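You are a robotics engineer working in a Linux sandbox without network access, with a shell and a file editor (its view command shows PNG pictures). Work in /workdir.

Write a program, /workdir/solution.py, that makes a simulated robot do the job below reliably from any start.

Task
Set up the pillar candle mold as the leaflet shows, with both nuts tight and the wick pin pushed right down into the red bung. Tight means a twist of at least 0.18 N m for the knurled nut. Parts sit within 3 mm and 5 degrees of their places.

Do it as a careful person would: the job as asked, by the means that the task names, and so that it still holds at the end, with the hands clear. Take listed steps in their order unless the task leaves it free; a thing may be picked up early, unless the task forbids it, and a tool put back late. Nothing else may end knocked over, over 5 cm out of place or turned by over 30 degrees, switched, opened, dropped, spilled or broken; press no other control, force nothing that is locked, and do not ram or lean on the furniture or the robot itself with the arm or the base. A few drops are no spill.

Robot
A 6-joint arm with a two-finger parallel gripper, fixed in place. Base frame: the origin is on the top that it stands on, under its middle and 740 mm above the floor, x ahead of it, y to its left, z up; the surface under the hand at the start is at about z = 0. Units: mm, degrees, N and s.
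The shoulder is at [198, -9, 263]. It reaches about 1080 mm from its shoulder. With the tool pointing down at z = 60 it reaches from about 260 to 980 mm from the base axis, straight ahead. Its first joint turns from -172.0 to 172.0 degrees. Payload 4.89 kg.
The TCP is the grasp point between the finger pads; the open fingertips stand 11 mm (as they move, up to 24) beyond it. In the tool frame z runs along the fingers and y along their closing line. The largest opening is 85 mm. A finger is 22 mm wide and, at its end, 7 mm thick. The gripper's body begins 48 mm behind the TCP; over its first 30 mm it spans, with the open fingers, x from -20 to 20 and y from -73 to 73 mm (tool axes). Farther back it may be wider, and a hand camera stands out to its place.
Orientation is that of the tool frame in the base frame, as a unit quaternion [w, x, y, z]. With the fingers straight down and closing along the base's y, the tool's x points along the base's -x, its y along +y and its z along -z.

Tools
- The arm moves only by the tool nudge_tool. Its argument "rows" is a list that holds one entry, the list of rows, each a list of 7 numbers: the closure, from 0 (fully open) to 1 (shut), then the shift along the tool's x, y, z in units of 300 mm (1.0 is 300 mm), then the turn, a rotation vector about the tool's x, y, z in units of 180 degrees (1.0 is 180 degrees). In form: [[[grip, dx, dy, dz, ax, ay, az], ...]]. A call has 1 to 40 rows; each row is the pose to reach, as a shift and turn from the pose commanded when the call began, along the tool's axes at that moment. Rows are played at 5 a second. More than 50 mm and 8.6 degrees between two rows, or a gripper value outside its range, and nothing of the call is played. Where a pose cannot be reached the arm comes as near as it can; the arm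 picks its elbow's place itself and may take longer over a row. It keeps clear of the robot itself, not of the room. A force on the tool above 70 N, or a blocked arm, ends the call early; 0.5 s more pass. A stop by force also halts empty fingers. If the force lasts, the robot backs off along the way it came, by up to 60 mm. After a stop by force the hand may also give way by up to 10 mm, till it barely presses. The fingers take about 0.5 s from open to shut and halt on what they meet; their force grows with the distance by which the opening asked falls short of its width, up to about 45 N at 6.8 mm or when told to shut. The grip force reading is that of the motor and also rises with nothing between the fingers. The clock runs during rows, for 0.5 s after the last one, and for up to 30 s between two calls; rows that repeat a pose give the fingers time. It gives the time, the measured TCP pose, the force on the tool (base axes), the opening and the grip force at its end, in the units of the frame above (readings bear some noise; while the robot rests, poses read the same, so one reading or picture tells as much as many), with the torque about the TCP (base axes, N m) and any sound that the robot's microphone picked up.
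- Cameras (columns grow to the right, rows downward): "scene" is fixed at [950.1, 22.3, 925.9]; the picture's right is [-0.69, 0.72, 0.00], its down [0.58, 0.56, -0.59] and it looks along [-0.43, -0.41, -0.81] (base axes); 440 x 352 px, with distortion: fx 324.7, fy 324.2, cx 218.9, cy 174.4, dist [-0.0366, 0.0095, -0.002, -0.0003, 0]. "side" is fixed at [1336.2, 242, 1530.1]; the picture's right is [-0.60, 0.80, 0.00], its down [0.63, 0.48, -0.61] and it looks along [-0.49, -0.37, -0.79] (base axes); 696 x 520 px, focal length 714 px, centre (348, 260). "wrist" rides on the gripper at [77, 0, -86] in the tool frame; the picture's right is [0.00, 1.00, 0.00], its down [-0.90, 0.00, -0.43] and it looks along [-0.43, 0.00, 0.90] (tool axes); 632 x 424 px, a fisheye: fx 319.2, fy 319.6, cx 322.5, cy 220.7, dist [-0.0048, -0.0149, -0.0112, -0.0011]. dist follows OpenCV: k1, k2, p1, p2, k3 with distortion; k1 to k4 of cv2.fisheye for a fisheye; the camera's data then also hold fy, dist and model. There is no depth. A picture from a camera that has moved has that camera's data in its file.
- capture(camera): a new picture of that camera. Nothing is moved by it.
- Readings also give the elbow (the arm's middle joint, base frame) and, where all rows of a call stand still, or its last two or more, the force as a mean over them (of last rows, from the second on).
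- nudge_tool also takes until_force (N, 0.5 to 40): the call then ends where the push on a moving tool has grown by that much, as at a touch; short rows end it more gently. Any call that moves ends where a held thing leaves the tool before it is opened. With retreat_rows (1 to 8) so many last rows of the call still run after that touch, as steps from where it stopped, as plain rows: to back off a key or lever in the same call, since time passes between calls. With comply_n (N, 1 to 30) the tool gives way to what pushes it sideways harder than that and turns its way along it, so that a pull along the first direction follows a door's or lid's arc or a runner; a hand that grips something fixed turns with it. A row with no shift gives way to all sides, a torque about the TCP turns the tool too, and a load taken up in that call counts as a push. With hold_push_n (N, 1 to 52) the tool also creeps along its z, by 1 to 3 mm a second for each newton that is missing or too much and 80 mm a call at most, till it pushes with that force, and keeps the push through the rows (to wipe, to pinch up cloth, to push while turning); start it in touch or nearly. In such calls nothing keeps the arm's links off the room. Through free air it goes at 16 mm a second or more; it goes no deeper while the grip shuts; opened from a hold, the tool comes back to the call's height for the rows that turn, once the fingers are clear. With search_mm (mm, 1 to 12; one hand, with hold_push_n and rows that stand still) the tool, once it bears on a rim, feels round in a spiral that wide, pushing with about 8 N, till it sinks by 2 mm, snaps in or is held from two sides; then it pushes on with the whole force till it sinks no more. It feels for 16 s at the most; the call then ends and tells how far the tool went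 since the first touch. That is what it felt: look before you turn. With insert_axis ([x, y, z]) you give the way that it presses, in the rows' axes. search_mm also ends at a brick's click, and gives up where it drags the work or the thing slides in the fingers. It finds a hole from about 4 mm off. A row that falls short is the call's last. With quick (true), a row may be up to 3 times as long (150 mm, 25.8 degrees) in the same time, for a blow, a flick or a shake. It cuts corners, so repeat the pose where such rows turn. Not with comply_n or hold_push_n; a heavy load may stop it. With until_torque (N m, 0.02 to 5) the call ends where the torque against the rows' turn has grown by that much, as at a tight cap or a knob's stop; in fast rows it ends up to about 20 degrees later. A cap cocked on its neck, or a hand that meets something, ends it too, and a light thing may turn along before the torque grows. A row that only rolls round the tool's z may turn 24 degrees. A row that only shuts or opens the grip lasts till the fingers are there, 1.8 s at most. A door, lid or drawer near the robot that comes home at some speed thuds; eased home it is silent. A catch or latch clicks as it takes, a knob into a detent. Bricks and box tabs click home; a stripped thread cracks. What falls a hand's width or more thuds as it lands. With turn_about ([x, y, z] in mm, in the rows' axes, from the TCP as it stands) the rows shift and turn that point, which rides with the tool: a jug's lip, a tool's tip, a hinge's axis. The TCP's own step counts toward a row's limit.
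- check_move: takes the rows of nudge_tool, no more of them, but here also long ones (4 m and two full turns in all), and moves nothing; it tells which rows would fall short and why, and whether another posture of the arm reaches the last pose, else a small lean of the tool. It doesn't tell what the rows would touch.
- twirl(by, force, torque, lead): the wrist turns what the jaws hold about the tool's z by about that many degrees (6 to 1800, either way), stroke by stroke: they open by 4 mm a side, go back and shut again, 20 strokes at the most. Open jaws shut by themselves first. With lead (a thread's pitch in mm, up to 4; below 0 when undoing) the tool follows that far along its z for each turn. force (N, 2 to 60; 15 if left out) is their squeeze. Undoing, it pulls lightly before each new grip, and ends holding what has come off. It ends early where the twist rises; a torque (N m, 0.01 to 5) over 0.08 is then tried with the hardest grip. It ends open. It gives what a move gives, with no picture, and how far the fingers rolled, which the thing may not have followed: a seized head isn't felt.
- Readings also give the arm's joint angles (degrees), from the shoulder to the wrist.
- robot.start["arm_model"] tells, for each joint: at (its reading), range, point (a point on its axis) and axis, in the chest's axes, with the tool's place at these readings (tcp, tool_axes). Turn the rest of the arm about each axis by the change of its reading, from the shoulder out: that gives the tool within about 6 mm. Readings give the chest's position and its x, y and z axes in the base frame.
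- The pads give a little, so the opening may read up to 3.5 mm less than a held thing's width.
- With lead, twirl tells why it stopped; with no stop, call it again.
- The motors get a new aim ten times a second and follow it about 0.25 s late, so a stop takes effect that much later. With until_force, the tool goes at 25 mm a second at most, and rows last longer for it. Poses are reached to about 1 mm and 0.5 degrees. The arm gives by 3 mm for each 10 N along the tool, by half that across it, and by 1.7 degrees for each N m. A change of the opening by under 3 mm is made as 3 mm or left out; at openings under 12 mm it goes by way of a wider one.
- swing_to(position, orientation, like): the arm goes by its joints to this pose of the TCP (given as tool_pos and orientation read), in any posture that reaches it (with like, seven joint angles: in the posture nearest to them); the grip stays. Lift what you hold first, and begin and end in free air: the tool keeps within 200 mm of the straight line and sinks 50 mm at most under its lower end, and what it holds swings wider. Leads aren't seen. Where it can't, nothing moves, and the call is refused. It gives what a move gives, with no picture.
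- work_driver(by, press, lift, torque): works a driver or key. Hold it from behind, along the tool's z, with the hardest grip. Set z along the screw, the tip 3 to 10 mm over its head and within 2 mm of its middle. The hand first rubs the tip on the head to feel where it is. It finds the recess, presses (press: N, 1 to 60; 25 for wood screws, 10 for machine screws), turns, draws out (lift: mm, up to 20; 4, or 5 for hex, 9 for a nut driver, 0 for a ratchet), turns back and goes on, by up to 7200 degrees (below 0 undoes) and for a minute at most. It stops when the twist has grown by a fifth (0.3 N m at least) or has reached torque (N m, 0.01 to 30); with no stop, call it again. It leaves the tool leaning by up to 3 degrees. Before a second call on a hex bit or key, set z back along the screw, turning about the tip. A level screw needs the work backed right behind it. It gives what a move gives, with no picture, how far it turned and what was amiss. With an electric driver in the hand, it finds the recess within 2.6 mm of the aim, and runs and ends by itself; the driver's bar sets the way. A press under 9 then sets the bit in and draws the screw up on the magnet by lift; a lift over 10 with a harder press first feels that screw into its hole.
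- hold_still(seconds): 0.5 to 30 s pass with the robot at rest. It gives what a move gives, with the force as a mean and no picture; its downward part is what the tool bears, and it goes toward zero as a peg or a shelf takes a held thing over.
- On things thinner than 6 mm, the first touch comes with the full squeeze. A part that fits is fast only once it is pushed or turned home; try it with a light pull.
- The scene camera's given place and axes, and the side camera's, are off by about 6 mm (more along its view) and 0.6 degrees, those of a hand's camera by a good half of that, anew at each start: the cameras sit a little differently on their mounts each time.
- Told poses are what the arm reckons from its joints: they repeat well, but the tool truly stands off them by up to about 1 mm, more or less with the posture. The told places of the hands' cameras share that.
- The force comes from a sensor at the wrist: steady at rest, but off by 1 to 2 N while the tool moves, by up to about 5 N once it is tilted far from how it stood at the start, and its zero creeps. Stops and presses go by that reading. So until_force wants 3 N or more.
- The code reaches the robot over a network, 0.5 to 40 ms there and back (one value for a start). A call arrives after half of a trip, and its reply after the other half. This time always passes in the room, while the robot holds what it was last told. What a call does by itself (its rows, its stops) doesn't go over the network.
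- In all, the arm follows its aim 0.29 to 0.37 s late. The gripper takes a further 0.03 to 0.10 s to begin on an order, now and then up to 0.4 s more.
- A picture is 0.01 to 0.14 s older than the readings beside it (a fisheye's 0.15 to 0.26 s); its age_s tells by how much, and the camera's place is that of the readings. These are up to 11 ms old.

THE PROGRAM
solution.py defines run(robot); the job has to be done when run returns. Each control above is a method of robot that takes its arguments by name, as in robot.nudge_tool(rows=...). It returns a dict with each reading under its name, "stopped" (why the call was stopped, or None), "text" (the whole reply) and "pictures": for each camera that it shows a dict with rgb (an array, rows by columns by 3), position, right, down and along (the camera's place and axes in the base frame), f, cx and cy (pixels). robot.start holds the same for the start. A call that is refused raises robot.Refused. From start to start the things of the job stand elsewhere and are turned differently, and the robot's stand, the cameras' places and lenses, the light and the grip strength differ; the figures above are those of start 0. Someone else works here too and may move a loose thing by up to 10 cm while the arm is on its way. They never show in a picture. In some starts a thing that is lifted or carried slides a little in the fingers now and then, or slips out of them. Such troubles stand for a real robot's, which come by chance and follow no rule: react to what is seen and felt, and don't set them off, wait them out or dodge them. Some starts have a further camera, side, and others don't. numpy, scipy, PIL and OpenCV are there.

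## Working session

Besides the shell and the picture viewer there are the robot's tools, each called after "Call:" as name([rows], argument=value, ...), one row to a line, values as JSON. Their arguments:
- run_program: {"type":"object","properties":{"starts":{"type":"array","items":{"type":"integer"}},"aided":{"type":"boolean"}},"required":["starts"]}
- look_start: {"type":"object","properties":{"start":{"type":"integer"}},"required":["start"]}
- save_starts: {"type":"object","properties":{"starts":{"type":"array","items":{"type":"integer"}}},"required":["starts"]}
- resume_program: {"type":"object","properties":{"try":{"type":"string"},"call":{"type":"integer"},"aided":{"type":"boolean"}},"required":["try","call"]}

Start 0 reads:
t: 0.0
tool_pos: [163.5, -472.0, 369.1]
orientation: [0.0, 0.0, 1.0, 0.0]
ft_force: [0.0, 0.0, 0.0]
wrist_torque: [0.0, 0.0, 0.0]
grip_width: 85.1
grasp_force: 0.1
joint angles: [-93.7, -2.7, 0.0, 103.9, 101.2, 90.0, -93.7]
elbow: [68.0, 20.1, 688.0]
chest position: [-0.0, 0.1, 262.9]
chest axes: [[1.0, 0.0, 0.0], [0.0, 1.0, 0.0], [0.0, 0.0, 1.0]]
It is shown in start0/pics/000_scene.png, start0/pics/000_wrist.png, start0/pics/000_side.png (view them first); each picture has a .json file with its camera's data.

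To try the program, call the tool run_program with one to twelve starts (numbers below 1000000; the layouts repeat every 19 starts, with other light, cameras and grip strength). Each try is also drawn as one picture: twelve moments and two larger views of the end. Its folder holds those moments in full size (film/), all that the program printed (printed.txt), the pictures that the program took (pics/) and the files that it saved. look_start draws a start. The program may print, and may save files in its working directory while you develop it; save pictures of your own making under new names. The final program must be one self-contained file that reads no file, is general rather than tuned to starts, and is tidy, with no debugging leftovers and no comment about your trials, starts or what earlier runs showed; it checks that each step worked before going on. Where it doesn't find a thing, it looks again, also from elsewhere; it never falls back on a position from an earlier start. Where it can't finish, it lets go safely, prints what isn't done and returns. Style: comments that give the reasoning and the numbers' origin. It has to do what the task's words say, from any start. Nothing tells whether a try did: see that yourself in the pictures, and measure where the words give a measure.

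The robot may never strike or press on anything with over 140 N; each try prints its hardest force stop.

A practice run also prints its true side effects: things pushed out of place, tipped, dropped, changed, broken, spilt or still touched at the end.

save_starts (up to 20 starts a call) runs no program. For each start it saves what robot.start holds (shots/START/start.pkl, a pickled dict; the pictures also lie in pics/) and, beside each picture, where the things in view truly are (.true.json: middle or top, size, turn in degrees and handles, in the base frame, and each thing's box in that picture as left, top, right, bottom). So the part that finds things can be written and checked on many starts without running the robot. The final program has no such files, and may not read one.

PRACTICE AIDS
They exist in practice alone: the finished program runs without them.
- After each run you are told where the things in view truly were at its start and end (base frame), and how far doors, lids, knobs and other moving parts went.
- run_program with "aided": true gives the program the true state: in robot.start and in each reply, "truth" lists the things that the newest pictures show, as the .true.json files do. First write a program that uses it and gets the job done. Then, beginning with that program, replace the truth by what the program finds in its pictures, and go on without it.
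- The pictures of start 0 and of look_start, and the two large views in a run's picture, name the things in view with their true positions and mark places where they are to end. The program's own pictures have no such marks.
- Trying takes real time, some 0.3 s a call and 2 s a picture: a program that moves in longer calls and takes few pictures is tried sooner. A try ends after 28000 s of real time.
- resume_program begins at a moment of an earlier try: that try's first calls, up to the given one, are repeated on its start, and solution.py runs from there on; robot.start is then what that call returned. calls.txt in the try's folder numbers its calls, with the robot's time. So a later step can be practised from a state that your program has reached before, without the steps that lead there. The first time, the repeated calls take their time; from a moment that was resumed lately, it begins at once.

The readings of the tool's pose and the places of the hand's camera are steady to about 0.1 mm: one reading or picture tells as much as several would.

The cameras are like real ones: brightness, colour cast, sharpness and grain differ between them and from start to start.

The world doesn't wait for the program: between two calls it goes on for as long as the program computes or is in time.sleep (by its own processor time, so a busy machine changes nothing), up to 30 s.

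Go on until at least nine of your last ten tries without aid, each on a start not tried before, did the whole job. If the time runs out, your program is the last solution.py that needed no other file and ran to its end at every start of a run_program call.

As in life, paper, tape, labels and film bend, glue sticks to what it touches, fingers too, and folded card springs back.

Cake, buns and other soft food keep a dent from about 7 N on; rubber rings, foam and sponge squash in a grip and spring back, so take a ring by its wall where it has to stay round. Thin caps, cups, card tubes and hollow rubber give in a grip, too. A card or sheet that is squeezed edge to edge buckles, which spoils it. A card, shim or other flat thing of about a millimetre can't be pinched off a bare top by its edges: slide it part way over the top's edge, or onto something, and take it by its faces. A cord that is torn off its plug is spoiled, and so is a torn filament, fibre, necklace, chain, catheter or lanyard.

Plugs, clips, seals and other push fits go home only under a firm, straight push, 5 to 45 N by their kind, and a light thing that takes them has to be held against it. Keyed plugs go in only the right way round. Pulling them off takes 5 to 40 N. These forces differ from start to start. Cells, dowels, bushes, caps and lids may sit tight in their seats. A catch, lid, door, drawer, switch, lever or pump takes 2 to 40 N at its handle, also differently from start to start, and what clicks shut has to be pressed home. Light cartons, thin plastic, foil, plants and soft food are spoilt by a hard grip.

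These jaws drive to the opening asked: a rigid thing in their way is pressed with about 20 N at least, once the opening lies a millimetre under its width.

```bash
cd /workdir; ls -laR . | head -50; cat start0/pics/*.json; nproc; free -g; python3 -c "import cv2, scipy, numpy; print(cv2.__version__, scipy.__version__, numpy.__version__)"
```

```text
.:
total 16
drwxr-xr-x  4 agent agent 4096 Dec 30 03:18 .
drwxr-xr-x 22 root  root  4096 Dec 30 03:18 ..
drwxr-xr-x  2 agent agent 4096 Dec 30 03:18 pics
drwxr-xr-x  3 agent agent 4096 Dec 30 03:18 start0

./pics:
total 8
drwxr-xr-x 2 agent agent 4096 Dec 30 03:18 .
drwxr-xr-x 4 agent agent 4096 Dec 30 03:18 ..

./start0:
total 12
drwxr-xr-x 3 agent agent 4096 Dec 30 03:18 .
drwxr-xr-x 4 agent agent 4096 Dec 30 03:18 ..
drwxr-xr-x 2 agent agent 4096 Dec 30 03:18 pics

./start0/pics:
total 1004
drwxr-xr-x 2 agent agent   4096 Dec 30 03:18 .
drwxr-xr-x 3 agent agent   4096 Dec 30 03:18 ..
-rw-r--r-- 1 agent agent    272 Jan  1  1970 000_scene.json
-rw-r--r-- 1 agent agent 206127 Jan  1  1970 000_scene.png
-rw-r--r-- 1 agent agent    197 Jan  1  1970 000_side.json
-rw-r--r-- 1 agent agent 477750 Jan  1  1970 000_side.png
-rw-r--r-- 1 agent agent    269 Jan  1  1970 000_wrist.json
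-rw-r--r-- 1 agent agent 317743 Jan  1  1970 000_wrist.png
{"position": [950.1, 22.3, 925.9], "right": [-0.6902, 0.7236, 0.0], "down": [0.5844, 0.5575, -0.5897], "along": [-0.4267, -0.407, -0.8077], "f": 324.7, "cx": 218.9, "cy": 174.4, "fy": 324.2, "dist": [-0.0366, 0.0095, -0.002, -0.0003, 0], "model": "radial", "age_s": 0.089}{"position": [1336.2, 242.0, 1530.1], "right": [-0.6033, 0.7975, 0.0], "down": [0.6324, 0.4784, -0.6093], "along": [-0.4859, -0.3676, -0.7929], "f": 714.3, "cx": 348.0, "cy": 260.0, "age_s": 0.073}{"position": [86.2, -472.2, 455.5], "right": [0.0013, 1.0, 0.0007], "down": [0.903, -0.0016, 0.4297], "along": [0.4297, 0.0001, -0.903], "f": 319.2, "cx": 322.5, "cy": 220.7, "fy": 319.6, "dist": [-0.0048, -0.0149, -0.0112, -0.0011], "model": "fisheye", "age_s": 0.185}2
               total        used        free      shared  buff/cache   available
Mem:               3           0           3           0           0           3
Swap:              0           0           0
4.12.0 1.16.1 2.3.5
```

View /workdir/start0/pics/000_scene.png

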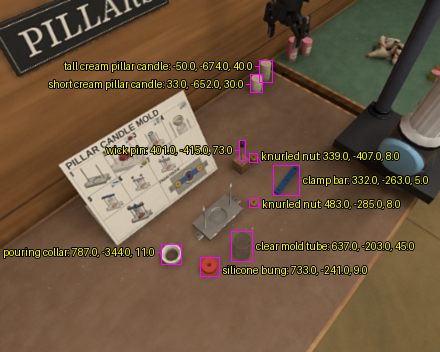

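View /workdir/start0/pics/000_wrist.png

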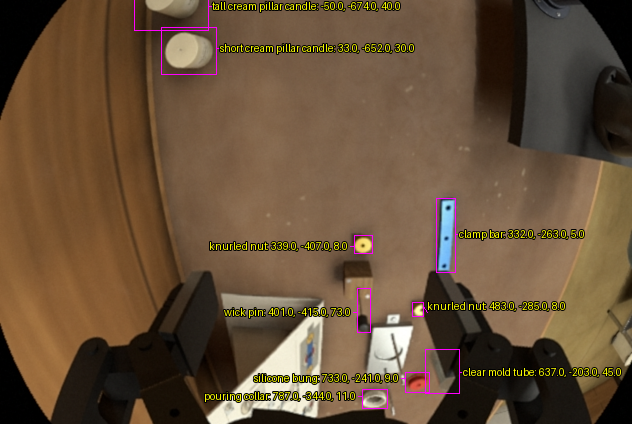

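View /workdir/start0/pics/000_side.png

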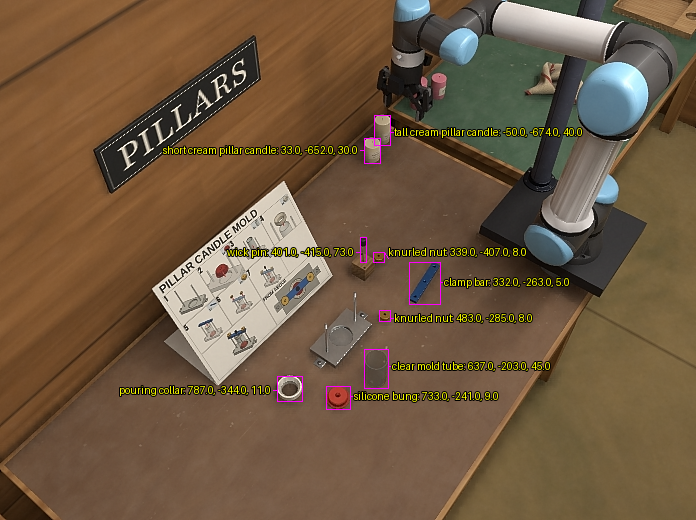

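Call:
save_starts(starts=[0,1,2,3,4,5,6,7,8,9,10,11,12,13,14,15,16,17,18])

```text
shots/0: start.pkl, pics/000_scene.true.json, pics/000_wrist.true.json, pics/000_side.true.json
shots/1: start.pkl, pics/000_scene.true.json, pics/000_wrist.true.json, pics/000_side.true.json
shots/2: start.pkl, pics/000_scene.true.json, pics/000_wrist.true.json, pics/000_side.true.json
shots/3: start.pkl, pics/000_scene.true.json, pics/000_wrist.true.json, pics/000_side.true.json
shots/4: start.pkl, pics/000_scene.true.json, pics/000_wrist.true.json, pics/000_side.true.json
shots/5: start.pkl, pics/000_scene.true.json, pics/000_wrist.true.json, pics/000_side.true.json
shots/6: start.pkl, pics/000_scene.true.json, pics/000_wrist.true.json, pics/000_side.true.json
shots/7: start.pkl, pics/000_scene.true.json, pics/000_wrist.true.json, pics/000_side.true.json
shots/8: start.pkl, pics/000_scene.true.json, pics/000_wrist.true.json, pics/000_side.true.json
shots/9: start.pkl, pics/000_scene.true.json, pics/000_wrist.true.json, pics/000_side.true.json
shots/10: start.pkl, pics/000_scene.true.json, pics/000_wrist.true.json, pics/000_side.true.json
shots/11: start.pkl, pics/000_scene.true.json, pics/000_wrist.true.json, pics/000_side.true.json
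shots/12: start.pkl, pics/000_scene.true.json, pics/000_wrist.true.json, pics/000_side.true.json
shots/13: start.pkl, pics/000_scene.true.json, pics/000_wrist.true.json, pics/000_side.true.json
shots/14: start.pkl, pics/000_scene.true.json, pics/000_wrist.true.json, pics/000_side.true.json
shots/15: start.pkl, pics/000_scene.true.json, pics/000_wrist.true.json, pics/000_side.true.json
shots/16: start.pkl, pics/000_scene.true.json, pics/000_wrist.true.json, pics/000_side.true.json
shots/17: start.pkl, pics/000_scene.true.json, pics/000_wrist.true.json, pics/000_side.true.json
shots/18: start.pkl, pics/000_scene.true.json, pics/000_wrist.true.json, pics/000_side.true.json
```

```bash
cd /workdir; ls -R shots | head -40; cat shots/0/pics/*.true.json | head -150; python3 -c "
import pickle
d=pickle.load(open('shots/0/start.pkl','rb'))
for k,v in d.items():
    if k!='pictures': print(k,v)
for k,v in d['pictures'].items(): print(k,{a:(b if a!='rgb' else b.shape) for a,b in v.items()})
"
```

```text
shots:
0
1
10
11
12
13
14
15
16
17
18
2
3
4
5
6
7
8
9

shots/0:
pics
start.pkl

shots/0/pics:
000_scene.json
000_scene.png
000_scene.true.json
000_side.json
000_side.png
000_side.true.json
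000_wrist.json
000_wrist.png
000_wrist.true.json

shots/1:
pics
start.pkl

{"time_s": 0.0, "things": [{"name": "silicone bung", "centre": [733.0, -241.0, 9.0], "size": [56.0, 56.0, 18.0], "yaw": 62.0, "tilt": 0, "foot_top_z": [0.0, 18.0], "box": [200, 257, 219, 276]}, {"name": "clear mold tube", "centre": [637.0, -203.0, 45.0], "size": [54.0, 54.0, 90.0], "yaw": 74.0, "tilt": 0, "foot_top_z": [0.0, 90.0], "box": [231, 231, 252, 261]}, {"name": "pouring collar", "centre": [787.0, -344.0, 11.0], "size": [58.0, 58.0, 22.0], "yaw": -18.0, "tilt": 0, "foot_top_z": [0.0, 22.0], "box": [161, 244, 181, 264]}, {"name": "clamp bar", "centre": [332.0, -263.0, 5.0], "size": [138.0, 22.0, 10.0], "yaw": -173.0, "tilt": 0, "foot_top_z": [0.0, 10.0], "box": [273, 165, 299, 195]}, {"name": "wick pin", "centre": [401.0, -415.0, 73.0], "size": [16.0, 16.0, 135.0], "yaw": 180.0, "tilt": 1, "foot_top_z": [6.0, 141.0], "box": [239, 140, 245, 160]}, {"name": "knurled nut", "centre": [483.0, -285.0, 8.0], "size": [28.0, 28.0, 16.0], "yaw": 155.0, "tilt": 0, "foot_top_z": [0.0, 16.0], "box": [249, 198, 258, 207]}, {"name": "knurled nut", "centre": [339.0, -407.0, 8.0], "size": [28.0, 28.0, 16.0], "yaw": -27.0, "tilt": 0, "foot_top_z": [0.0, 16.0], "box": [249, 153, 257, 162]}, {"name": "short cream pillar candle", "centre": [33.0, -652.0, 30.0], "size": [48.0, 48.0, 60.0], "yaw": 165.0, "tilt": 0, "foot_top_z": [0.0, 60.0], "box": [250, 74, 262, 92]}, {"name": "tall cream pillar candle", "centre": [-50.0, -674.0, 40.0], "size": [48.0, 48.0, 80.0], "yaw": -171.0, "tilt": 0, "foot_top_z": [0.0, 80.0], "box": [259, 60, 272, 82]}]}{"time_s": 0.0, "things": [{"name": "silicone bung", "centre": [733.0, -241.0, 9.0], "size": [56.0, 56.0, 18.0], "yaw": 62.0, "tilt": 0, "foot_top_z": [0.0, 18.0], "box":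 [326, 386, 350, 409]}, {"name": "clear mold tube", "centre": [637.0, -203.0, 45.0], "size": [54.0, 54.0, 90.0], "yaw": 74.0, "tilt": 0, "foot_top_z": [0.0, 90.0], "box": [364, 349, 388, 388]}, {"name": "pouring collar", "centre": [787.0, -344.0, 11.0], "size": [58.0, 58.0, 22.0], "yaw": -18.0, "tilt": 0, "foot_top_z": [0.0, 22.0], "box": [277, 376, 302, 401]}, {"name": "clamp bar", "centre": [332.0, -263.0, 5.0], "size": [138.0, 22.0, 10.0], "yaw": -173.0, "tilt": 0, "foot_top_z": [0.0, 10.0], "box": [409, 262, 440, 304]}, {"name": "wick pin", "centre": [401.0, -415.0, 73.0], "size": [16.0, 16.0, 135.0], "yaw": 180.0, "tilt": 1, "foot_top_z": [6.0, 141.0], "box": [360, 237, 366, 262]}, {"name": "knurled nut", "centre": [483.0, -285.0, 8.0], "size": [28.0, 28.0, 16.0], "yaw": 155.0, "tilt": 0, "foot_top_z": [0.0, 16.0], "box": [379, 310, 390, 321]}, {"name": "knurled nut", "centre": [339.0, -407.0, 8.0], "size": [28.0, 28.0, 16.0], "yaw": -27.0, "tilt": 0, "foot_top_z": [0.0, 16.0], "box": [373, 252, 384, 262]}, {"name": "short cream pillar candle", "centre": [33.0, -652.0, 30.0], "size": [48.0, 48.0, 60.0], "yaw": 165.0, "tilt": 0, "foot_top_z": [0.0, 60.0], "box": [364, 138, 380, 163]}, {"name": "tall cream pillar candle", "centre": [-50.0, -674.0, 40.0], "size": [48.0, 48.0, 80.0], "yaw": -171.0, "tilt": 0, "foot_top_z": [0.0, 80.0], "box": [374, 115, 390, 145]}]}{"time_s": 0.0, "things": [{"name": "silicone bung", "centre": [733.0, -241.0, 9.0], "size": [56.0, 56.0, 18.0], "yaw": 62.0, "tilt": 0, "foot_top_z": [0.0, 18.0], "box": [405, 372, 429, 392]}, {"name": "clear mold tube", "centre": [637.0, -203.0, 45.0], "size": [54.0, 54.0, 90.0], "yaw": 74.0, "tilt": 0, "foot_top_z": [0.0, 90.0], "box": [425, 349, 459, 393]}, {"name": "pouring collar", "centre": [787.0, -344.0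, 11.0], "size": [58.0, 58.0, 22.0], "yaw": -18.0, "tilt": 0, "foot_top_z": [0.0, 22.0], "box": [362, 389, 387, 408]}, {"name": "clamp bar", "centre": [332.0, -263.0, 5.0], "size": [138.0, 22.0, 10.0], "yaw": -173.0, "tilt": 0, "foot_top_z": [0.0, 10.0], "box": [436, 198, 455, 272]}, {"name": "wick pin", "centre": [401.0, -415.0, 73.0], "size": [16.0, 16.0, 135.0], "yaw": 180.0, "tilt": 1, "foot_top_z": [6.0, 141.0], "box": [357, 288, 370, 332]}, {"name": "knurled nut", "centre": [483.0, -285.0, 8.0], "size": [28.0, 28.0, 16.0], "yaw": 155.0, "tilt": 0, "foot_top_z": [0.0, 16.0], "box": [412, 302, 423, 316]}, {"name": "knurled nut", "centre": [339.0, -407.0, 8.0], "size": [28.0, 28.0, 16.0], "yaw": -27.0, "tilt": 0, "foot_top_z": [0.0, 16.0], "box": [354, 235, 372, 253]}, {"name": "short cream pillar candle", "centre": [33.0, -652.0, 30.0], "size": [48.0, 48.0, 60.0], "yaw": 165.0, "tilt": 0, "foot_top_z": [0.0, 60.0], "box": [161, 27, 216, 74]}, {"name": "tall cream pillar candle", "centre": [-50.0, -674.0, 40.0], "size": [48.0, 48.0, 80.0], "yaw": -171.0, "tilt": 0, "foot_top_z": [0.0, 80.0], "box": [134, -33, 208, 30]}]}stopped None
text t: 0.0
tool_pos: [163.5, -472.0, 369.1]
orientation: [0.0, 0.0, 1.0, 0.0]
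ft_force: [0.0, 0.0, 0.0]
wrist_torque: [0.0, 0.0, 0.0]
grip_width: 85.1
grasp_force: 0.1
joint angles: [-93.7, -2.7, 0.0, 103.9, 101.2, 90.0, -93.7]
elbow: [68.0, 20.1, 688.0]
chest position: [-0.0, 0.1, 262.9]
chest axes: [[1.0, 0.0, 0.0], [0.0, 1.0, 0.0], [0.0, 0.0, 1.0]]
t 0.0
tool_pos [163.5, -472.0, 369.1]
orientation [0.0, 0.0, 1.0, 0.0]
ft_force [0.0, 0.0, 0.0]
wrist_torque [0.0, 0.0, 0.0]
grip_width 85.1
grasp_force 0.1
joint angles [-93.7, -2.7, 0.0, 103.9, 101.2, 90.0, -93.7]
elbow [68.0, 20.1, 688.0]
chest position [-0.0, 0.1, 262.9]
chest axes [[1.0, 0.0, 0.0], [0.0, 1.0, 0.0], [0.0, 0.0, 1.0]]
arm_model {'at': [-93.7, -2.7, 0.0, 103.93, 101.25, 90.0, -93.69], 'range': [[-170.0, 170.0], [-95.0, 112.0], [0.0, 0.0], [2.0, 164.0], [-66.0, 273.0], [-170.0, 170.0], [-175.0, 175.0]], 'point': [[60.0, 0.0, 0.0], [197.7, -8.9, 0.0], [197.7, -8.9, 0.0], [68.3, 19.5, 424.6], [43.5, -364.2, 348.3], [170.2, -372.4, 348.3], [163.7, -472.2, 248.3]], 'axis': [[0.0, 0.0, 1.0], [0.9979, -0.0646, 0.0], [0.0, 0.0, 0.0], [0.9979, -0.0646, 0.0], [-0.9979, 0.0646, 0.0], [0.0646, 0.9979, -0.0004], [0.0, -0.0004, -1.0]], 'slides': [False, False, False, False, False, False, False], 'tcp': [163.7, -472.2, 106.2], 'tool_axes': [[-1.0, 0.0002, 0.0], [0.0002, 1.0, -0.0004], [0.0, -0.0004, -1.0]]}
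scene {'position': array([950.1,  22.3, 925.9]), 'right': array([-0.6902,  0.7236,  0.    ]), 'down': array([ 0.5844,  0.5575, -0.5897]), 'along': array([-0.4267, -0.407 , -0.8077]), 'f': 324.7, 'cx': 218.9, 'cy': 174.4, 'fy': 324.2, 'dist': array([-0.0366,  0.0095, -0.002 , -0.0003,  0.    ]), 'model': 'radial', 'age_s': 0.089, 'rgb': (352, 440, 3)}
wrist {'position': array([  86.2, -472.2,  455.5]), 'right': array([1.3e-03, 1.0e+00, 7.0e-04]), 'down': array([ 0.903 , -0.0016,  0.4297]), 'along': array([ 4.297e-01,  1.000e-04, -9.030e-01]), 'f': 319.2, 'cx': 322.5, 'cy': 220.7, 'fy': 319.6, 'dist': array([-0.0048, -0.0149, -0.0112, -0.0011]), 'model': 'fisheye', 'age_s': 0.185, 'rgb': (424, 632, 3)}
side {'position': array([1336.2,  242. , 1530.1]), 'right': array([-0.6033,  0.7975,  0.    ]), 'down': array([ 0.6324,  0.4784, -0.6093]), 'along': array([-0.4859, -0.3676, -0.7929]), 'f': 714.3, 'cx': 348.0, 'cy': 260.0, 'age_s': 0.073, 'rgb': (520, 696, 3)}
```

```bash
cd /workdir; mkdir -p dev tmp; cat > dev/mont.py <<'E'
import pickle,cv2,numpy as np,json,sys
def mont(ims,cols,name):
    h=max(i.shape[0] for i in ims); w=max(i.shape[1] for i in ims)
    rows=(len(ims)+cols-1)//cols
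    M=np.zeros((rows*h,cols*w,3),np.uint8)
    for k,i in enumerate(ims):
        M[k//cols*h:k//cols*h+i.shape[0],k%cols*w:k%cols*w+i.shape[1]]=i
    cv2.imwrite(name,M)
E
python3 - <<'E'
import sys; sys.path.insert(0,'dev')
from mont import *
for cam in ['scene','wrist','side']:
    ims=[]
    for s in range(19):
        d=pickle.load(open(f'shots/{s}/start.pkl','rb'))
        if cam in d['pictures']:
            i=d['pictures'][cam]['rgb'][:,:,::-1].copy(); cv2.putText(i,str(s),(5,20),0,.7,(0,255,255),2); ims.append(i)
    print(cam,len(ims),set(i.shape for i in ims))
    if cam=='scene': mont(ims,4,f'tmp/m_{cam}.png')
    else:
        mont(ims[:9],3,f'tmp/m_{cam}.png'); mont(ims[9:18],3,f'tmp/m_{cam}2.png')
for s in range(19):
    d=pickle.load(open(f'shots/{s}/start.pkl','rb'))
    print(s,d['tool_pos'],d['orientation'],d['joint angles'],d['chest position'],d['pictures']['scene']['position'], d['pictures']['wrist']['f'])
    for t in json.load(open(f'shots/{s}/pics/000_side.true.json'))['things']:
        print('    ',t['name'],t['centre'],t['size'],t['yaw'],t['tilt'])
E
```

```text
scene 19 {(352, 440, 3)}
wrist 19 {(424, 632, 3)}
side 19 {(520, 696, 3)}
0 [163.5, -472.0, 369.1] [0.0, 0.0, 1.0, 0.0] [-93.7, -2.7, 0.0, 103.9, 101.2, 90.0, -93.7] [-0.0, 0.1, 262.9] [950.1  22.3 925.9] 319.2
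     silicone bung [733.0, -241.0, 9.0] [56.0, 56.0, 18.0] 62.0 0
     clear mold tube [637.0, -203.0, 45.0] [54.0, 54.0, 90.0] 74.0 0
     pouring collar [787.0, -344.0, 11.0] [58.0, 58.0, 22.0] -18.0 0
     clamp bar [332.0, -263.0, 5.0] [138.0, 22.0, 10.0] -173.0 0
     wick pin [401.0, -415.0, 73.0] [16.0, 16.0, 135.0] 180.0 1
     knurled nut [483.0, -285.0, 8.0] [28.0, 28.0, 16.0] 155.0 0
     knurled nut [339.0, -407.0, 8.0] [28.0, 28.0, 16.0] -27.0 0
     short cream pillar candle [33.0, -652.0, 30.0] [48.0, 48.0, 60.0] 165.0 0
     tall cream pillar candle [-50.0, -674.0, 40.0] [48.0, 48.0, 80.0] -171.0 0
1 [501.8, -254.5, 363.1] [0.0, 0.0, 1.0, 0.0] [-45.2, 1.2, 0.0, 101.0, 102.2, 90.0, -45.2] [-0.1, 0.1, 262.9] [993.6  13.  881.9] 319.2
     silicone bung [699.0, -200.0, 9.0] [56.0, 56.0, 18.0] -80.0 0
     clear mold tube [640.0, -454.0, 45.0] [54.0, 54.0, 90.0] 30.0 0
     pouring collar [842.0, -253.0, 11.0] [58.0, 58.0, 22.0] -167.0 0
     clamp bar [470.0, -231.0, 5.0] [138.0, 22.0, 10.0] 169.0 0
     wick pin [401.0, -415.0, 73.0] [16.0, 16.0, 135.0] 180.0 1
     knurled nut [341.0, -375.0, 8.0] [28.0, 28.0, 16.0] 70.0 0
     knurled nut [333.0, -251.0, 8.0] [28.0, 28.0, 16.0] 162.0 0
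2 [425.6, -426.2, 399.5] [0.0, -0.001, 1.0, 0.0] [-63.2, 7.5, 0.0, 88.8, 96.3, 90.0, -63.3] [-0.1, 0.0, 263.1] [1297.8  -38.8  660.5] 319.2
     silicone bung [548.0, -70.0, 9.0] [56.0, 56.0, 18.0] -20.0 0
     clear mold tube [667.0, -114.0, 45.0] [54.0, 54.0, 90.0] 156.0 0
     pouring collar [797.0, -244.0, 11.0] [58.0, 58.0, 22.0] 112.0 0
     clamp bar [363.0, -104.0, 5.0] [138.0, 22.0, 10.0] 61.0 0
     wick pin [301.0, -315.0, 73.0] [16.0, 16.0, 135.0] 180.0 1
     knurled nut [334.0, -216.0, 8.0] [28.0, 28.0, 16.0] -23.0 0
     knurled nut [273.0, -364.0, 8.0] [28.0, 28.0, 16.0] 56.0 0
     leaflet [550.0, -470.0, 133.0] [420.0, 193.0, 265.0] 173.0 0
3 [268.6, -525.6, 374.2] [-0.001, 0.001, 1.0, -0.001] [-82.0, 8.5, 0.0, 91.4, 100.0, 90.1, -81.9] [0.2, 0.1, 262.8] [989.8  12.  891.8] 319.2
     silicone bung [743.0, -201.0, 9.0] [56.0, 56.0, 18.0] 111.0 0
     clear mold tube [500.0, -300.0, 45.0] [54.0, 54.0, 90.0] 6.0 0
     pouring collar [730.0, -304.0, 11.0] [58.0, 58.0, 22.0] -133.0 0
     clamp bar [569.0, -90.0, 5.0] [138.0, 22.0, 10.0] -21.0 0
     wick pin [401.0, -315.0, 73.0] [16.0, 16.0, 135.0] 180.0 1
     knurled nut [387.0, -240.0, 8.0] [28.0, 28.0, 16.0] 112.0 0
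     knurled nut [335.0, -283.0, 8.0] [28.0, 28.0, 16.0] 140.0 0
     short cream pillar candle [33.0, -552.0, 30.0] [48.0, 48.0, 60.0] 165.0 0
     leaflet [580.0, -524.0, 133.0] [420.0, 193.0, 265.0] 179.0 0
4 [8.5, -503.9, 329.8] [0.0, 0.0, 1.0, 0.0] [-111.2, 1.9, 0.0, 105.3, 107.2, 90.0, -111.2] [0.1, 0.0, 263.0] [   31.7 -1269.    697.2] 319.2
     silicone bung [295.0, -351.0, 9.0] [56.0, 56.0, 18.0] -97.0 0
     clear mold tube [160.0, -659.0, 45.0] [54.0, 54.0, 90.0] 43.0 0
     pouring collar [191.0, -420.0, 11.0] [58.0, 58.0, 22.0] -62.0 0
     clamp bar [414.0, -781.0, 5.0] [138.0, 22.0, 10.0] 89.0 0
     wick pin [365.0, -749.0, 73.0] [16.0, 16.0, 135.0] -90.0 1
     knurled nut [286.0, -708.0, 8.0] [28.0, 28.0, 16.0] -56.0 0
     knurled nut [278.0, -919.0, 8.0] [28.0, 28.0, 16.0] -128.0 0
5 [500.7, -118.3, 311.2] [-0.001, 0.001, 1.0, -0.001] [-32.1, -4.3, 0.0, 114.2, 109.9, 90.1, -31.9] [0.0, -0.0, 263.0] [-202.4   62.   677.9] 319.2
     silicone bung [508.0, -227.0, 9.0] [56.0, 56.0, 18.0] 178.0 0
     clear mold tube [588.0, -313.0, 45.0] [54.0, 54.0, 90.0] 100.0 0
     pouring collar [722.0, -308.0, 11.0] [58.0, 58.0, 22.0] -160.0 0
     clamp bar [167.0, -261.0, 5.0] [138.0, 22.0, 10.0] 53.0 0
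     wick pin [201.0, -415.0, 73.0] [16.0, 16.0, 135.0] 180.0 1
     knurled nut [291.0, -243.0, 8.0] [28.0, 28.0, 16.0] 33.0 0
     knurled nut [270.0, -369.0, 8.0] [28.0, 28.0, 16.0] -172.0 0
6 [527.7, -96.6, 353.2] [0.001, 0.001, 1.0, 0.0] [-28.0, -3.1, 0.0, 106.7, 103.7, 89.9, -27.9] [0.0, 0.2, 262.9] [ 550. -909.  899.] 319.2
     silicone bung [427.0, -218.0, 9.0] [56.0, 56.0, 18.0] -89.0 0
     clear mold tube [627.0, -164.0, 45.0] [54.0, 54.0, 90.0] 141.0 0
     pouring collar [525.0, -298.0, 11.0] [58.0, 58.0, 22.0] -179.0 0
     clamp bar [657.0, -436.0, 5.0] [138.0, 22.0, 10.0] 163.0 0
     wick pin [788.0, -343.0, 73.0] [16.0, 16.0, 135.0] -45.0 1
     knurled nut [665.0, -335.0, 8.0] [28.0, 28.0, 16.0] -165.0 0
     knurled nut [826.0, -542.0, 8.0] [28.0, 28.0, 16.0] -7.0 0
     leaflet [750.0, -56.0, 133.0] [420.0, 193.0, 265.0] -50.0 0
7 [219.0, -539.0, 409.4] [0.0, 0.0, 1.0, 0.0] [-87.4, 7.4, 0.0, 87.4, 94.8, 90.0, -87.3] [0.1, -0.1, 263.0] [1257.    50.8  728.5] 319.2
     silicone bung [684.0, -245.0, 9.0] [56.0, 56.0, 18.0] 20.0 0
     clear mold tube [863.0, -401.0, 45.0] [54.0, 54.0, 90.0] -29.0 0
     pouring collar [813.0, -237.0, 11.0] [58.0, 58.0, 22.0] -134.0 0
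     clamp bar [582.0, -164.0, 5.0] [138.0, 22.0, 10.0] 174.0 0
     wick pin [401.0, -415.0, 73.0] [16.0, 16.0, 135.0] 180.0 1
     knurled nut [451.0, -345.0, 8.0] [28.0, 28.0, 16.0] -95.0 0
     knurled nut [318.0, -395.0, 8.0] [28.0, 28.0, 16.0] -162.0 0
     short cream pillar candle [33.0, -652.0, 30.0] [48.0, 48.0, 60.0] 165.0 0
8 [187.3, -483.3, 379.3] [0.0, 0.0, 1.0, 0.0] [-90.8, -0.7, 0.0, 100.5, 99.8, 90.0, -90.9] [0.3, 0.1, 262.9] [1463.2  148.  1043.7] 319.2
     silicone bung [738.0, -127.0, 9.0] [56.0, 56.0, 18.0] 61.0 0
     clear mold tube [513.0, -216.0, 45.0] [54.0, 54.0, 90.0] -158.0 0
     pouring collar [849.0, -133.0, 11.0] [58.0, 58.0, 22.0] -50.0 0
     clamp bar [307.0, -220.0, 5.0] [138.0, 22.0, 10.0] -158.0 0
     wick pin [351.0, -365.0, 73.0] [16.0, 16.0, 135.0] 180.0 1
     knurled nut [413.0, -233.0, 8.0] [28.0, 28.0, 16.0] 105.0 0
     knurled nut [244.0, -297.0, 8.0] [28.0, 28.0, 16.0] 156.0 0
     short cream pillar candle [-17.0, -602.0, 30.0] [48.0, 48.0, 60.0] 165.0 0
9 [312.1, -366.1, 346.3] [0.0, 0.0, 1.0, 0.0] [-73.0, -7.6, 0.0, 111.8, 104.2, 90.0, -73.0] [-0.1, -0.1, 263.0] [1185.1   22.8  664. ] 319.2
     silicone bung [733.0, -187.0, 9.0] [56.0, 56.0, 18.0] 103.0 0
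     clear mold tube [563.0, -408.0, 45.0] [54.0, 54.0, 90.0] 167.0 0
     pouring collar [768.0, -300.0, 11.0] [58.0, 58.0, 22.0] 173.0 0
     clamp bar [557.0, -217.0, 5.0] [138.0, 22.0, 10.0] 154.0 0
     wick pin [401.0, -415.0, 73.0] [16.0, 16.0, 135.0] 180.0 1
     knurled nut [433.0, -219.0, 8.0] [28.0, 28.0, 16.0] 145.0 0
     knurled nut [412.0, -318.0, 8.0] [28.0, 28.0, 16.0] -175.0 0
     leaflet [525.0, -611.0, 133.0] [420.0, 193.0, 265.0] 177.0 0
10 [554.0, 83.7, 307.6] [0.0, 0.0, 1.0, 0.0] [-5.9, 2.1, 0.0, 108.5, 110.6, 90.0, -5.9] [-0.2, -0.1, 263.1] [  610.6 -1131.4   746.3] 319.2
     silicone bung [342.0, -412.0, 9.0] [56.0, 56.0, 18.0] 90.0 0
     clear mold tube [344.0, -228.0, 45.0] [54.0, 54.0, 90.0] -28.0 0
     pouring collar [590.0, -255.0, 11.0] [58.0, 58.0, 22.0] 158.0 0
     clamp bar [421.0, -515.0, 5.0] [138.0, 22.0, 10.0] -51.0 0
     wick pin [717.0, -413.0, 73.0] [16.0, 16.0, 135.0] -45.0 1
     knurled nut [683.0, -366.0, 8.0] [28.0, 28.0, 16.0] -144.0 0
     knurled nut [679.0, -574.0, 8.0] [28.0, 28.0, 16.0] -9.0 0
     leaflet [709.0, -113.0, 133.0] [420.0, 193.0, 265.0] -43.0 0
11 [418.1, -213.8, 409.3] [-0.001, 0.0, 1.0, -0.001] [-49.5, -13.1, 0.0, 106.8, 93.7, 90.2, -49.5] [-0.0, 0.2, 263.0] [1052.8  117.1  683.3] 319.2
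     silicone bung [739.0, -335.0, 9.0] [56.0, 56.0, 18.0] 14.0 0
     clear mold tube [643.0, -324.0, 45.0] [54.0, 54.0, 90.0] 90.0 0
     pouring collar [533.0, -182.0, 11.0] [58.0, 58.0, 22.0] -61.0 0
     clamp bar [336.0, -210.0, 5.0] [138.0, 22.0, 10.0] 163.0 0
     wick pin [301.0, -415.0, 73.0] [16.0, 16.0, 135.0] 180.0 1
     knurled nut [232.0, -290.0, 8.0] [28.0, 28.0, 16.0] 69.0 0
     knurled nut [137.0, -346.0, 8.0] [28.0, 28.0, 16.0] 23.0 0
12 [329.3, -384.8, 324.5] [0.0, 0.0, 1.0, 0.0] [-71.6, -3.1, 0.0, 111.0, 107.9, 90.0, -71.6] [0.1, -0.0, 263.1] [1301.4    8.4  680.8] 319.2
     silicone bung [797.0, -179.0, 9.0] [56.0, 56.0, 18.0] 57.0 0
     clear mold tube [908.0, -321.0, 45.0] [54.0, 54.0, 90.0] 164.0 0
     pouring collar [814.0, -384.0, 11.0] [58.0, 58.0, 22.0] -100.0 0
     clamp bar [496.0, -256.0, 5.0] [138.0, 22.0, 10.0] -6.0 0
     wick pin [401.0, -415.0, 73.0] [16.0, 16.0, 135.0] 180.0 1
     knurled nut [464.0, -366.0, 8.0] [28.0, 28.0, 16.0] 24.0 0
     knurled nut [384.0, -315.0, 8.0] [28.0, 28.0, 16.0] 44.0 0
     leaflet [574.0, -630.0, 133.0] [420.0, 193.0, 265.0] 180.0 0
13 [-73.5, -772.5, 380.0] [0.0, 0.0, 1.0, 0.0] [-109.7, 41.7, 0.0, 42.2, 83.9, 90.0, -109.7] [-0.0, -0.1, 262.9] [ 1.2000e+00 -1.2793e+03  6.8960e+02] 319.2
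     silicone bung [184.0, -433.0, 9.0] [56.0, 56.0, 18.0] 113.0 0
     clear mold tube [483.0, -345.0, 45.0] [54.0, 54.0, 90.0] -146.0 0
     pouring collar [361.0, -364.0, 11.0] [58.0, 58.0, 22.0] -126.0 0
     clamp bar [151.0, -601.0, 5.0] [138.0, 22.0, 10.0] 146.0 0
     wick pin [415.0, -799.0, 73.0] [16.0, 16.0, 135.0] -90.0 1
     knurled nut [416.0, -714.0, 8.0] [28.0, 28.0, 16.0] 96.0 0
     knurled nut [250.0, -913.0, 8.0] [28.0, 28.0, 16.0] -171.0 0
14 [361.7, -491.5, 309.3] [0.0, 0.0, 1.0, 0.0] [-71.9, 12.2, 0.0, 96.7, 108.9, 90.0, -71.9] [-0.1, -0.0, 263.0] [  723.7 -1073.1   666.7] 319.2
     silicone bung [571.0, -321.0, 9.0] [56.0, 56.0, 18.0] -47.0 0
     clear mold tube [495.0, -46.0, 45.0] [54.0, 54.0, 90.0] -77.0 0
     pouring collar [445.0, -263.0, 11.0] [58.0, 58.0, 22.0] 31.0 0
     clamp bar [569.0, -184.0, 5.0] [138.0, 22.0, 10.0] -41.0 0
     wick pin [859.0, -272.0, 73.0] [16.0, 16.0, 135.0] -45.0 1
     knurled nut [963.0, -282.0, 8.0] [28.0, 28.0, 16.0] 100.0 0
     knurled nut [810.0, -352.0, 8.0] [28.0, 28.0, 16.0] 156.0 0
15 [410.8, -240.5, 305.3] [0.0, 0.0, 1.0, 0.0] [-52.8, -8.7, 0.0, 118.9, 110.3, 90.0, -52.8] [-0.0, -0.1, 263.1] [1478.3  559.   914.6] 319.2
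     silicone bung [757.0, -270.0, 9.0] [56.0, 56.0, 18.0] 89.0 0
     clear mold tube [968.0, -130.0, 45.0] [54.0, 54.0, 90.0] -136.0 0
     pouring collar [758.0, -83.0, 11.0] [58.0, 58.0, 22.0] 131.0 0
     clamp bar [492.0, -135.0, 5.0] [138.0, 22.0, 10.0] 25.0 0
     wick pin [401.0, -365.0, 73.0] [16.0, 16.0, 135.0] 180.0 1
     knurled nut [385.0, -284.0, 8.0] [28.0, 28.0, 16.0] -23.0 0
     knurled nut [453.0, -347.0, 8.0] [28.0, 28.0, 16.0] 21.0 0
     leaflet [505.0, -541.0, 133.0] [420.0, 193.0, 265.0] 180.0 0
16 [357.4, -256.0, 323.3] [0.0, 0.0, 1.0, 0.0] [-60.7, -14.7, 0.0, 120.8, 106.1, 90.0, -60.7] [-0.1, -0.1, 262.9] [ 573.  -771.   774.8] 319.2
     silicone bung [503.0, -115.0, 9.0] [56.0, 56.0, 18.0] -11.0 0
     clear mold tube [448.0, -2.0, 45.0] [54.0, 54.0, 90.0] 21.0 0
     pouring collar [691.0, -114.0, 11.0] [58.0, 58.0, 22.0] 26.0 0
     clamp bar [675.0, -410.0, 5.0] [138.0, 22.0, 10.0] -61.0 0
     wick pin [859.0, -272.0, 73.0] [16.0, 16.0, 135.0] -45.0 1
     knurled nut [601.0, -335.0, 8.0] [28.0, 28.0, 16.0] 28.0 0
     knurled nut [752.0, -329.0, 8.0] [28.0, 28.0, 16.0] 148.0 0
17 [344.0, -544.7, 343.3] [0.0, 0.0, 1.0, 0.0] [-75.1, 16.0, 0.0, 86.7, 102.7, 90.0, -75.1] [0.2, -0.0, 263.0] [1185.   144.   710.7] 319.2
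     silicone bung [899.0, -223.0, 9.0] [56.0, 56.0, 18.0] 74.0 0
     clear mold tube [620.0, -445.0, 45.0] [54.0, 54.0, 90.0] -61.0 0
     pouring collar [752.0, -423.0, 11.0] [58.0, 58.0, 22.0] -167.0 0
     clamp bar [469.0, -238.0, 5.0] [138.0, 22.0, 10.0] 6.0 0
     wick pin [401.0, -415.0, 73.0] [16.0, 16.0, 135.0] 180.0 1
     knurled nut [534.0, -439.0, 8.0] [28.0, 28.0, 16.0] 145.0 0
     knurled nut [309.0, -287.0, 8.0] [28.0, 28.0, 16.0] -177.0 0
     leaflet [577.0, -628.0, 133.0] [420.0, 193.0, 265.0] 179.0 0
18 [488.0, -385.4, 391.9] [0.0, 0.0, 1.0, 0.0] [-55.5, 9.6, 0.0, 87.4, 97.1, 90.0, -55.5] [0.1, -0.0, 263.1] [  877.4 -1246.7   817.3] 319.2
     silicone bung [459.0, -281.0, 9.0] [56.0, 56.0, 18.0] 57.0 0
     clear mold tube [273.0, -75.0, 45.0] [54.0, 54.0, 90.0] -69.0 0
     pouring collar [530.0, -42.0, 11.0] [58.0, 58.0, 22.0] 93.0 0
     clamp bar [556.0, -353.0, 5.0] [138.0, 22.0, 10.0] -15.0 0
     wick pin [788.0, -272.0, 73.0] [16.0, 16.0, 135.0] -45.0 1
     knurled nut [687.0, -264.0, 8.0] [28.0, 28.0, 16.0] 69.0 0
     knurled nut [809.0, -377.0, 8.0] [28.0, 28.0, 16.0] 157.0 0
```

View /workdir/tmp/m_scene.png

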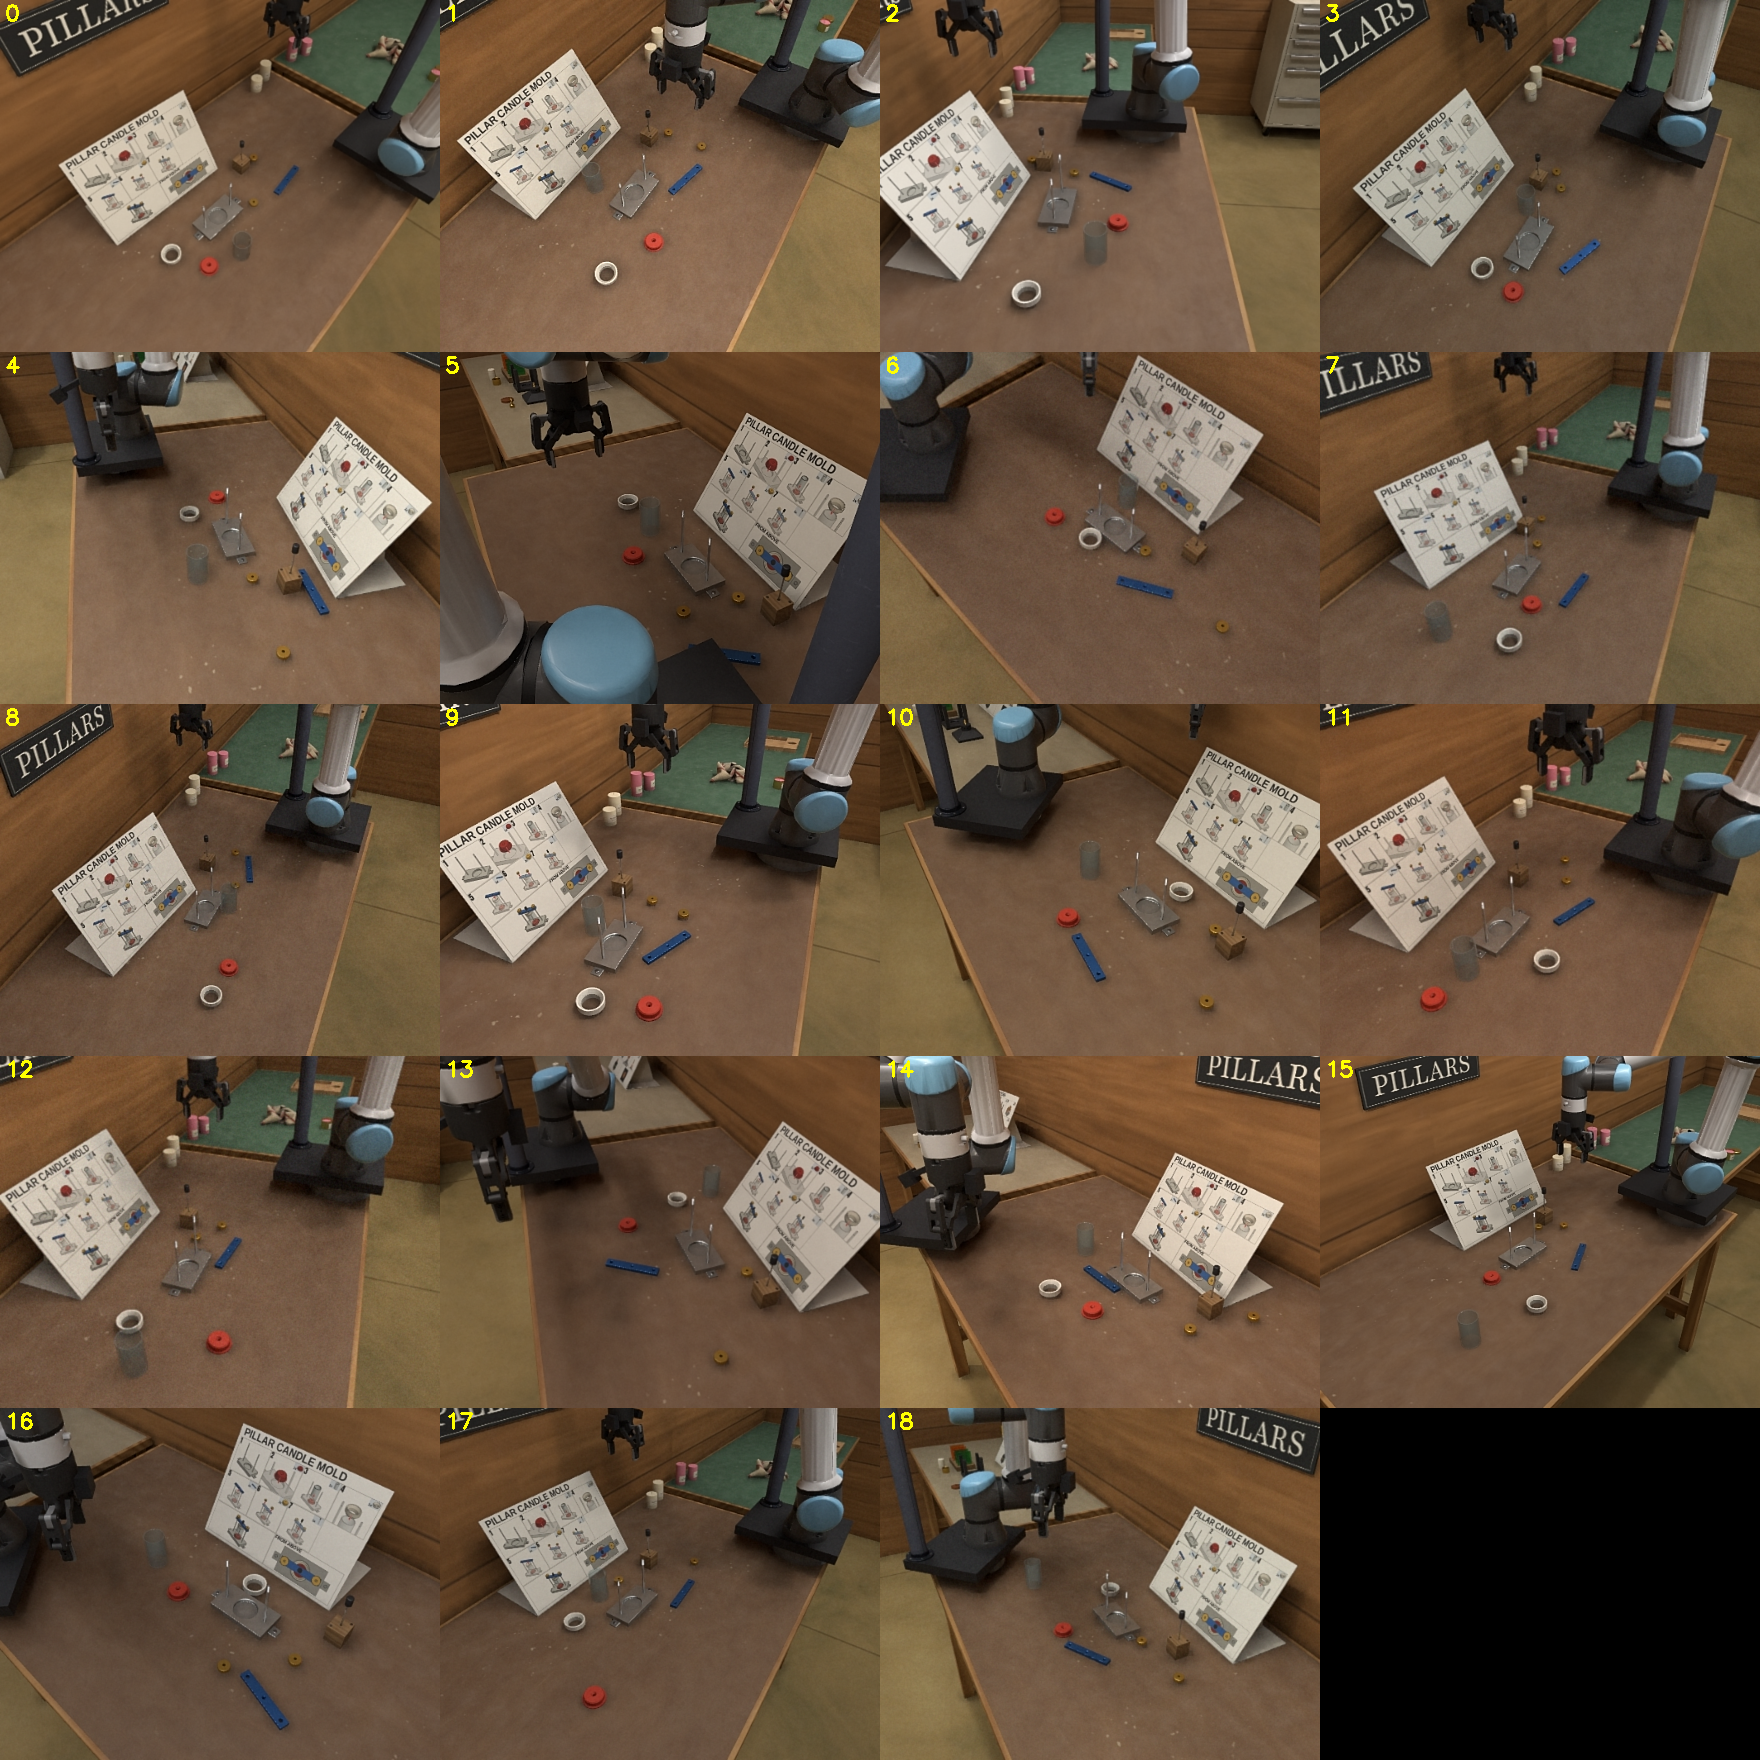

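```bash
cd /workdir; cat > dev/lib0.py <<'E'
import numpy as np, cv2, pickle, time
from scipy.spatial.transform import Rotation as Rot, Slerp
def q2R(q): return Rot.from_quat([q[1],q[2],q[3],q[0]]).as_matrix()
def R2q(R):
    q=Rot.from_matrix(R).as_quat(); return [float(q[3]),float(q[0]),float(q[1]),float(q[2])]
def down(yaw,pitch=0):
    "tool x points along yaw (deg); pitch tilts z toward -x tool"
    a=np.radians(yaw); x=np.array([np.cos(a),np.sin(a),0]); z=np.array([0,0,-1.]); y=np.cross(z,x)
    return np.c_[x,y,z]@Rot.from_euler('y',-pitch,degrees=True).as_matrix()
class Arm:
    def __init__(s,robot):
        s.r=robot; s.last=robot.start; s.p=np.array(robot.start['tool_pos'],float); s.R=q2R(robot.start['orientation']); s.g=0.; s.n=0
    def go(s,p=None,R=None,g=None,step=40,hold=0,**kw):
        p=s.p if p is None else np.array(p,float); R=s.R if R is None else R; g=s.g if g is None else g
        d=s.R.T@(p-s.p); w=Rot.from_matrix(s.R.T@R).as_rotvec(degrees=True)
        n=int(max(1,np.ceil(np.linalg.norm(d)/step),np.ceil(np.linalg.norm(w)/8)))
        if n+hold>40:
            s.go(s.p+(p-s.p)/2,s.R@Rot.from_rotvec(w/2,degrees=True).as_matrix(),g,step,**kw); return s.go(p,R,g,step,hold,**kw)
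        rows=[[g,*map(float,d*min(k,n)/n/300),*map(float,w*min(k,n)/n/180)] for k in range(1,n+1+hold)]
        o=s.r.nudge_tool(rows=[rows],**kw); s.last=o; s.g=g
        if o['stopped']: s.p=np.array(o['tool_pos'],float); s.R=q2R(o['orientation'])
        else: s.p=p; s.R=R
        return o
    def snap(s,name,cam='wrist'):
        o=s.r.capture(camera=cam); pic=o['pictures'][cam]
        pickle.dump(o,open(f'{name}.pkl','wb')); return o
E
cat dev/lib0.py > solution.py; cat >> solution.py <<'E'
def run(robot):
    a=Arm(robot)
    print(robot.start.keys())
    def view(name,target,dist,yaw,pitch):
        R=down(yaw,pitch); cam=np.array(target)-dist*(R@np.array([-.43,0,.903]))
        p=cam-R@np.array([77,0,-86.])
        o=a.go(p,R,hold=2); print(name,p,o['text'],list(o['pictures'].keys()) if 'pictures' in o else None); o=a.snap(name); print(o['text'])
    a.go([450,-350,330],down(90))
    view('l0',[580,-590,135],300,90,25)
    view('l1',[690,-570,175],175,90,25)
    view('l2',[580,-580,175],175,90,25)
    view('l3',[470,-590,175],175,90,25)
    view('l4',[470,-540,90],195,90,15)
    view('l5',[580,-540,90],195,90,15)
    view('l6',[690,-530,90],195,90,15)
    a.go([600,-340,260],down(180))
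    view('base',[590,-340,40],260,180,-10)
    view('base2',[590,-340,60],230,90,15)
    a.go([700,-240,200],down(180))
    view('bung',[733,-241,9],190,180,0)
    a.go([700,-240,200],down(180))
    view('collar',[787,-344,11],190,180,0)
    a.go([700,-240,200],down(180))
    view('tube',[637,-203,70],190,180,0)
    a.go([480,-280,220],down(180))
    view('nut',[483,-285,8],170,180,0)
    a.go([332,-263,220],down(180))
    view('bar',[332,-263,8],190,180,0)
    a.go([332,-263,250],down(90))
    view('pin',[401,-415,80],220,90,20)
E
```

```text
(no output)
```

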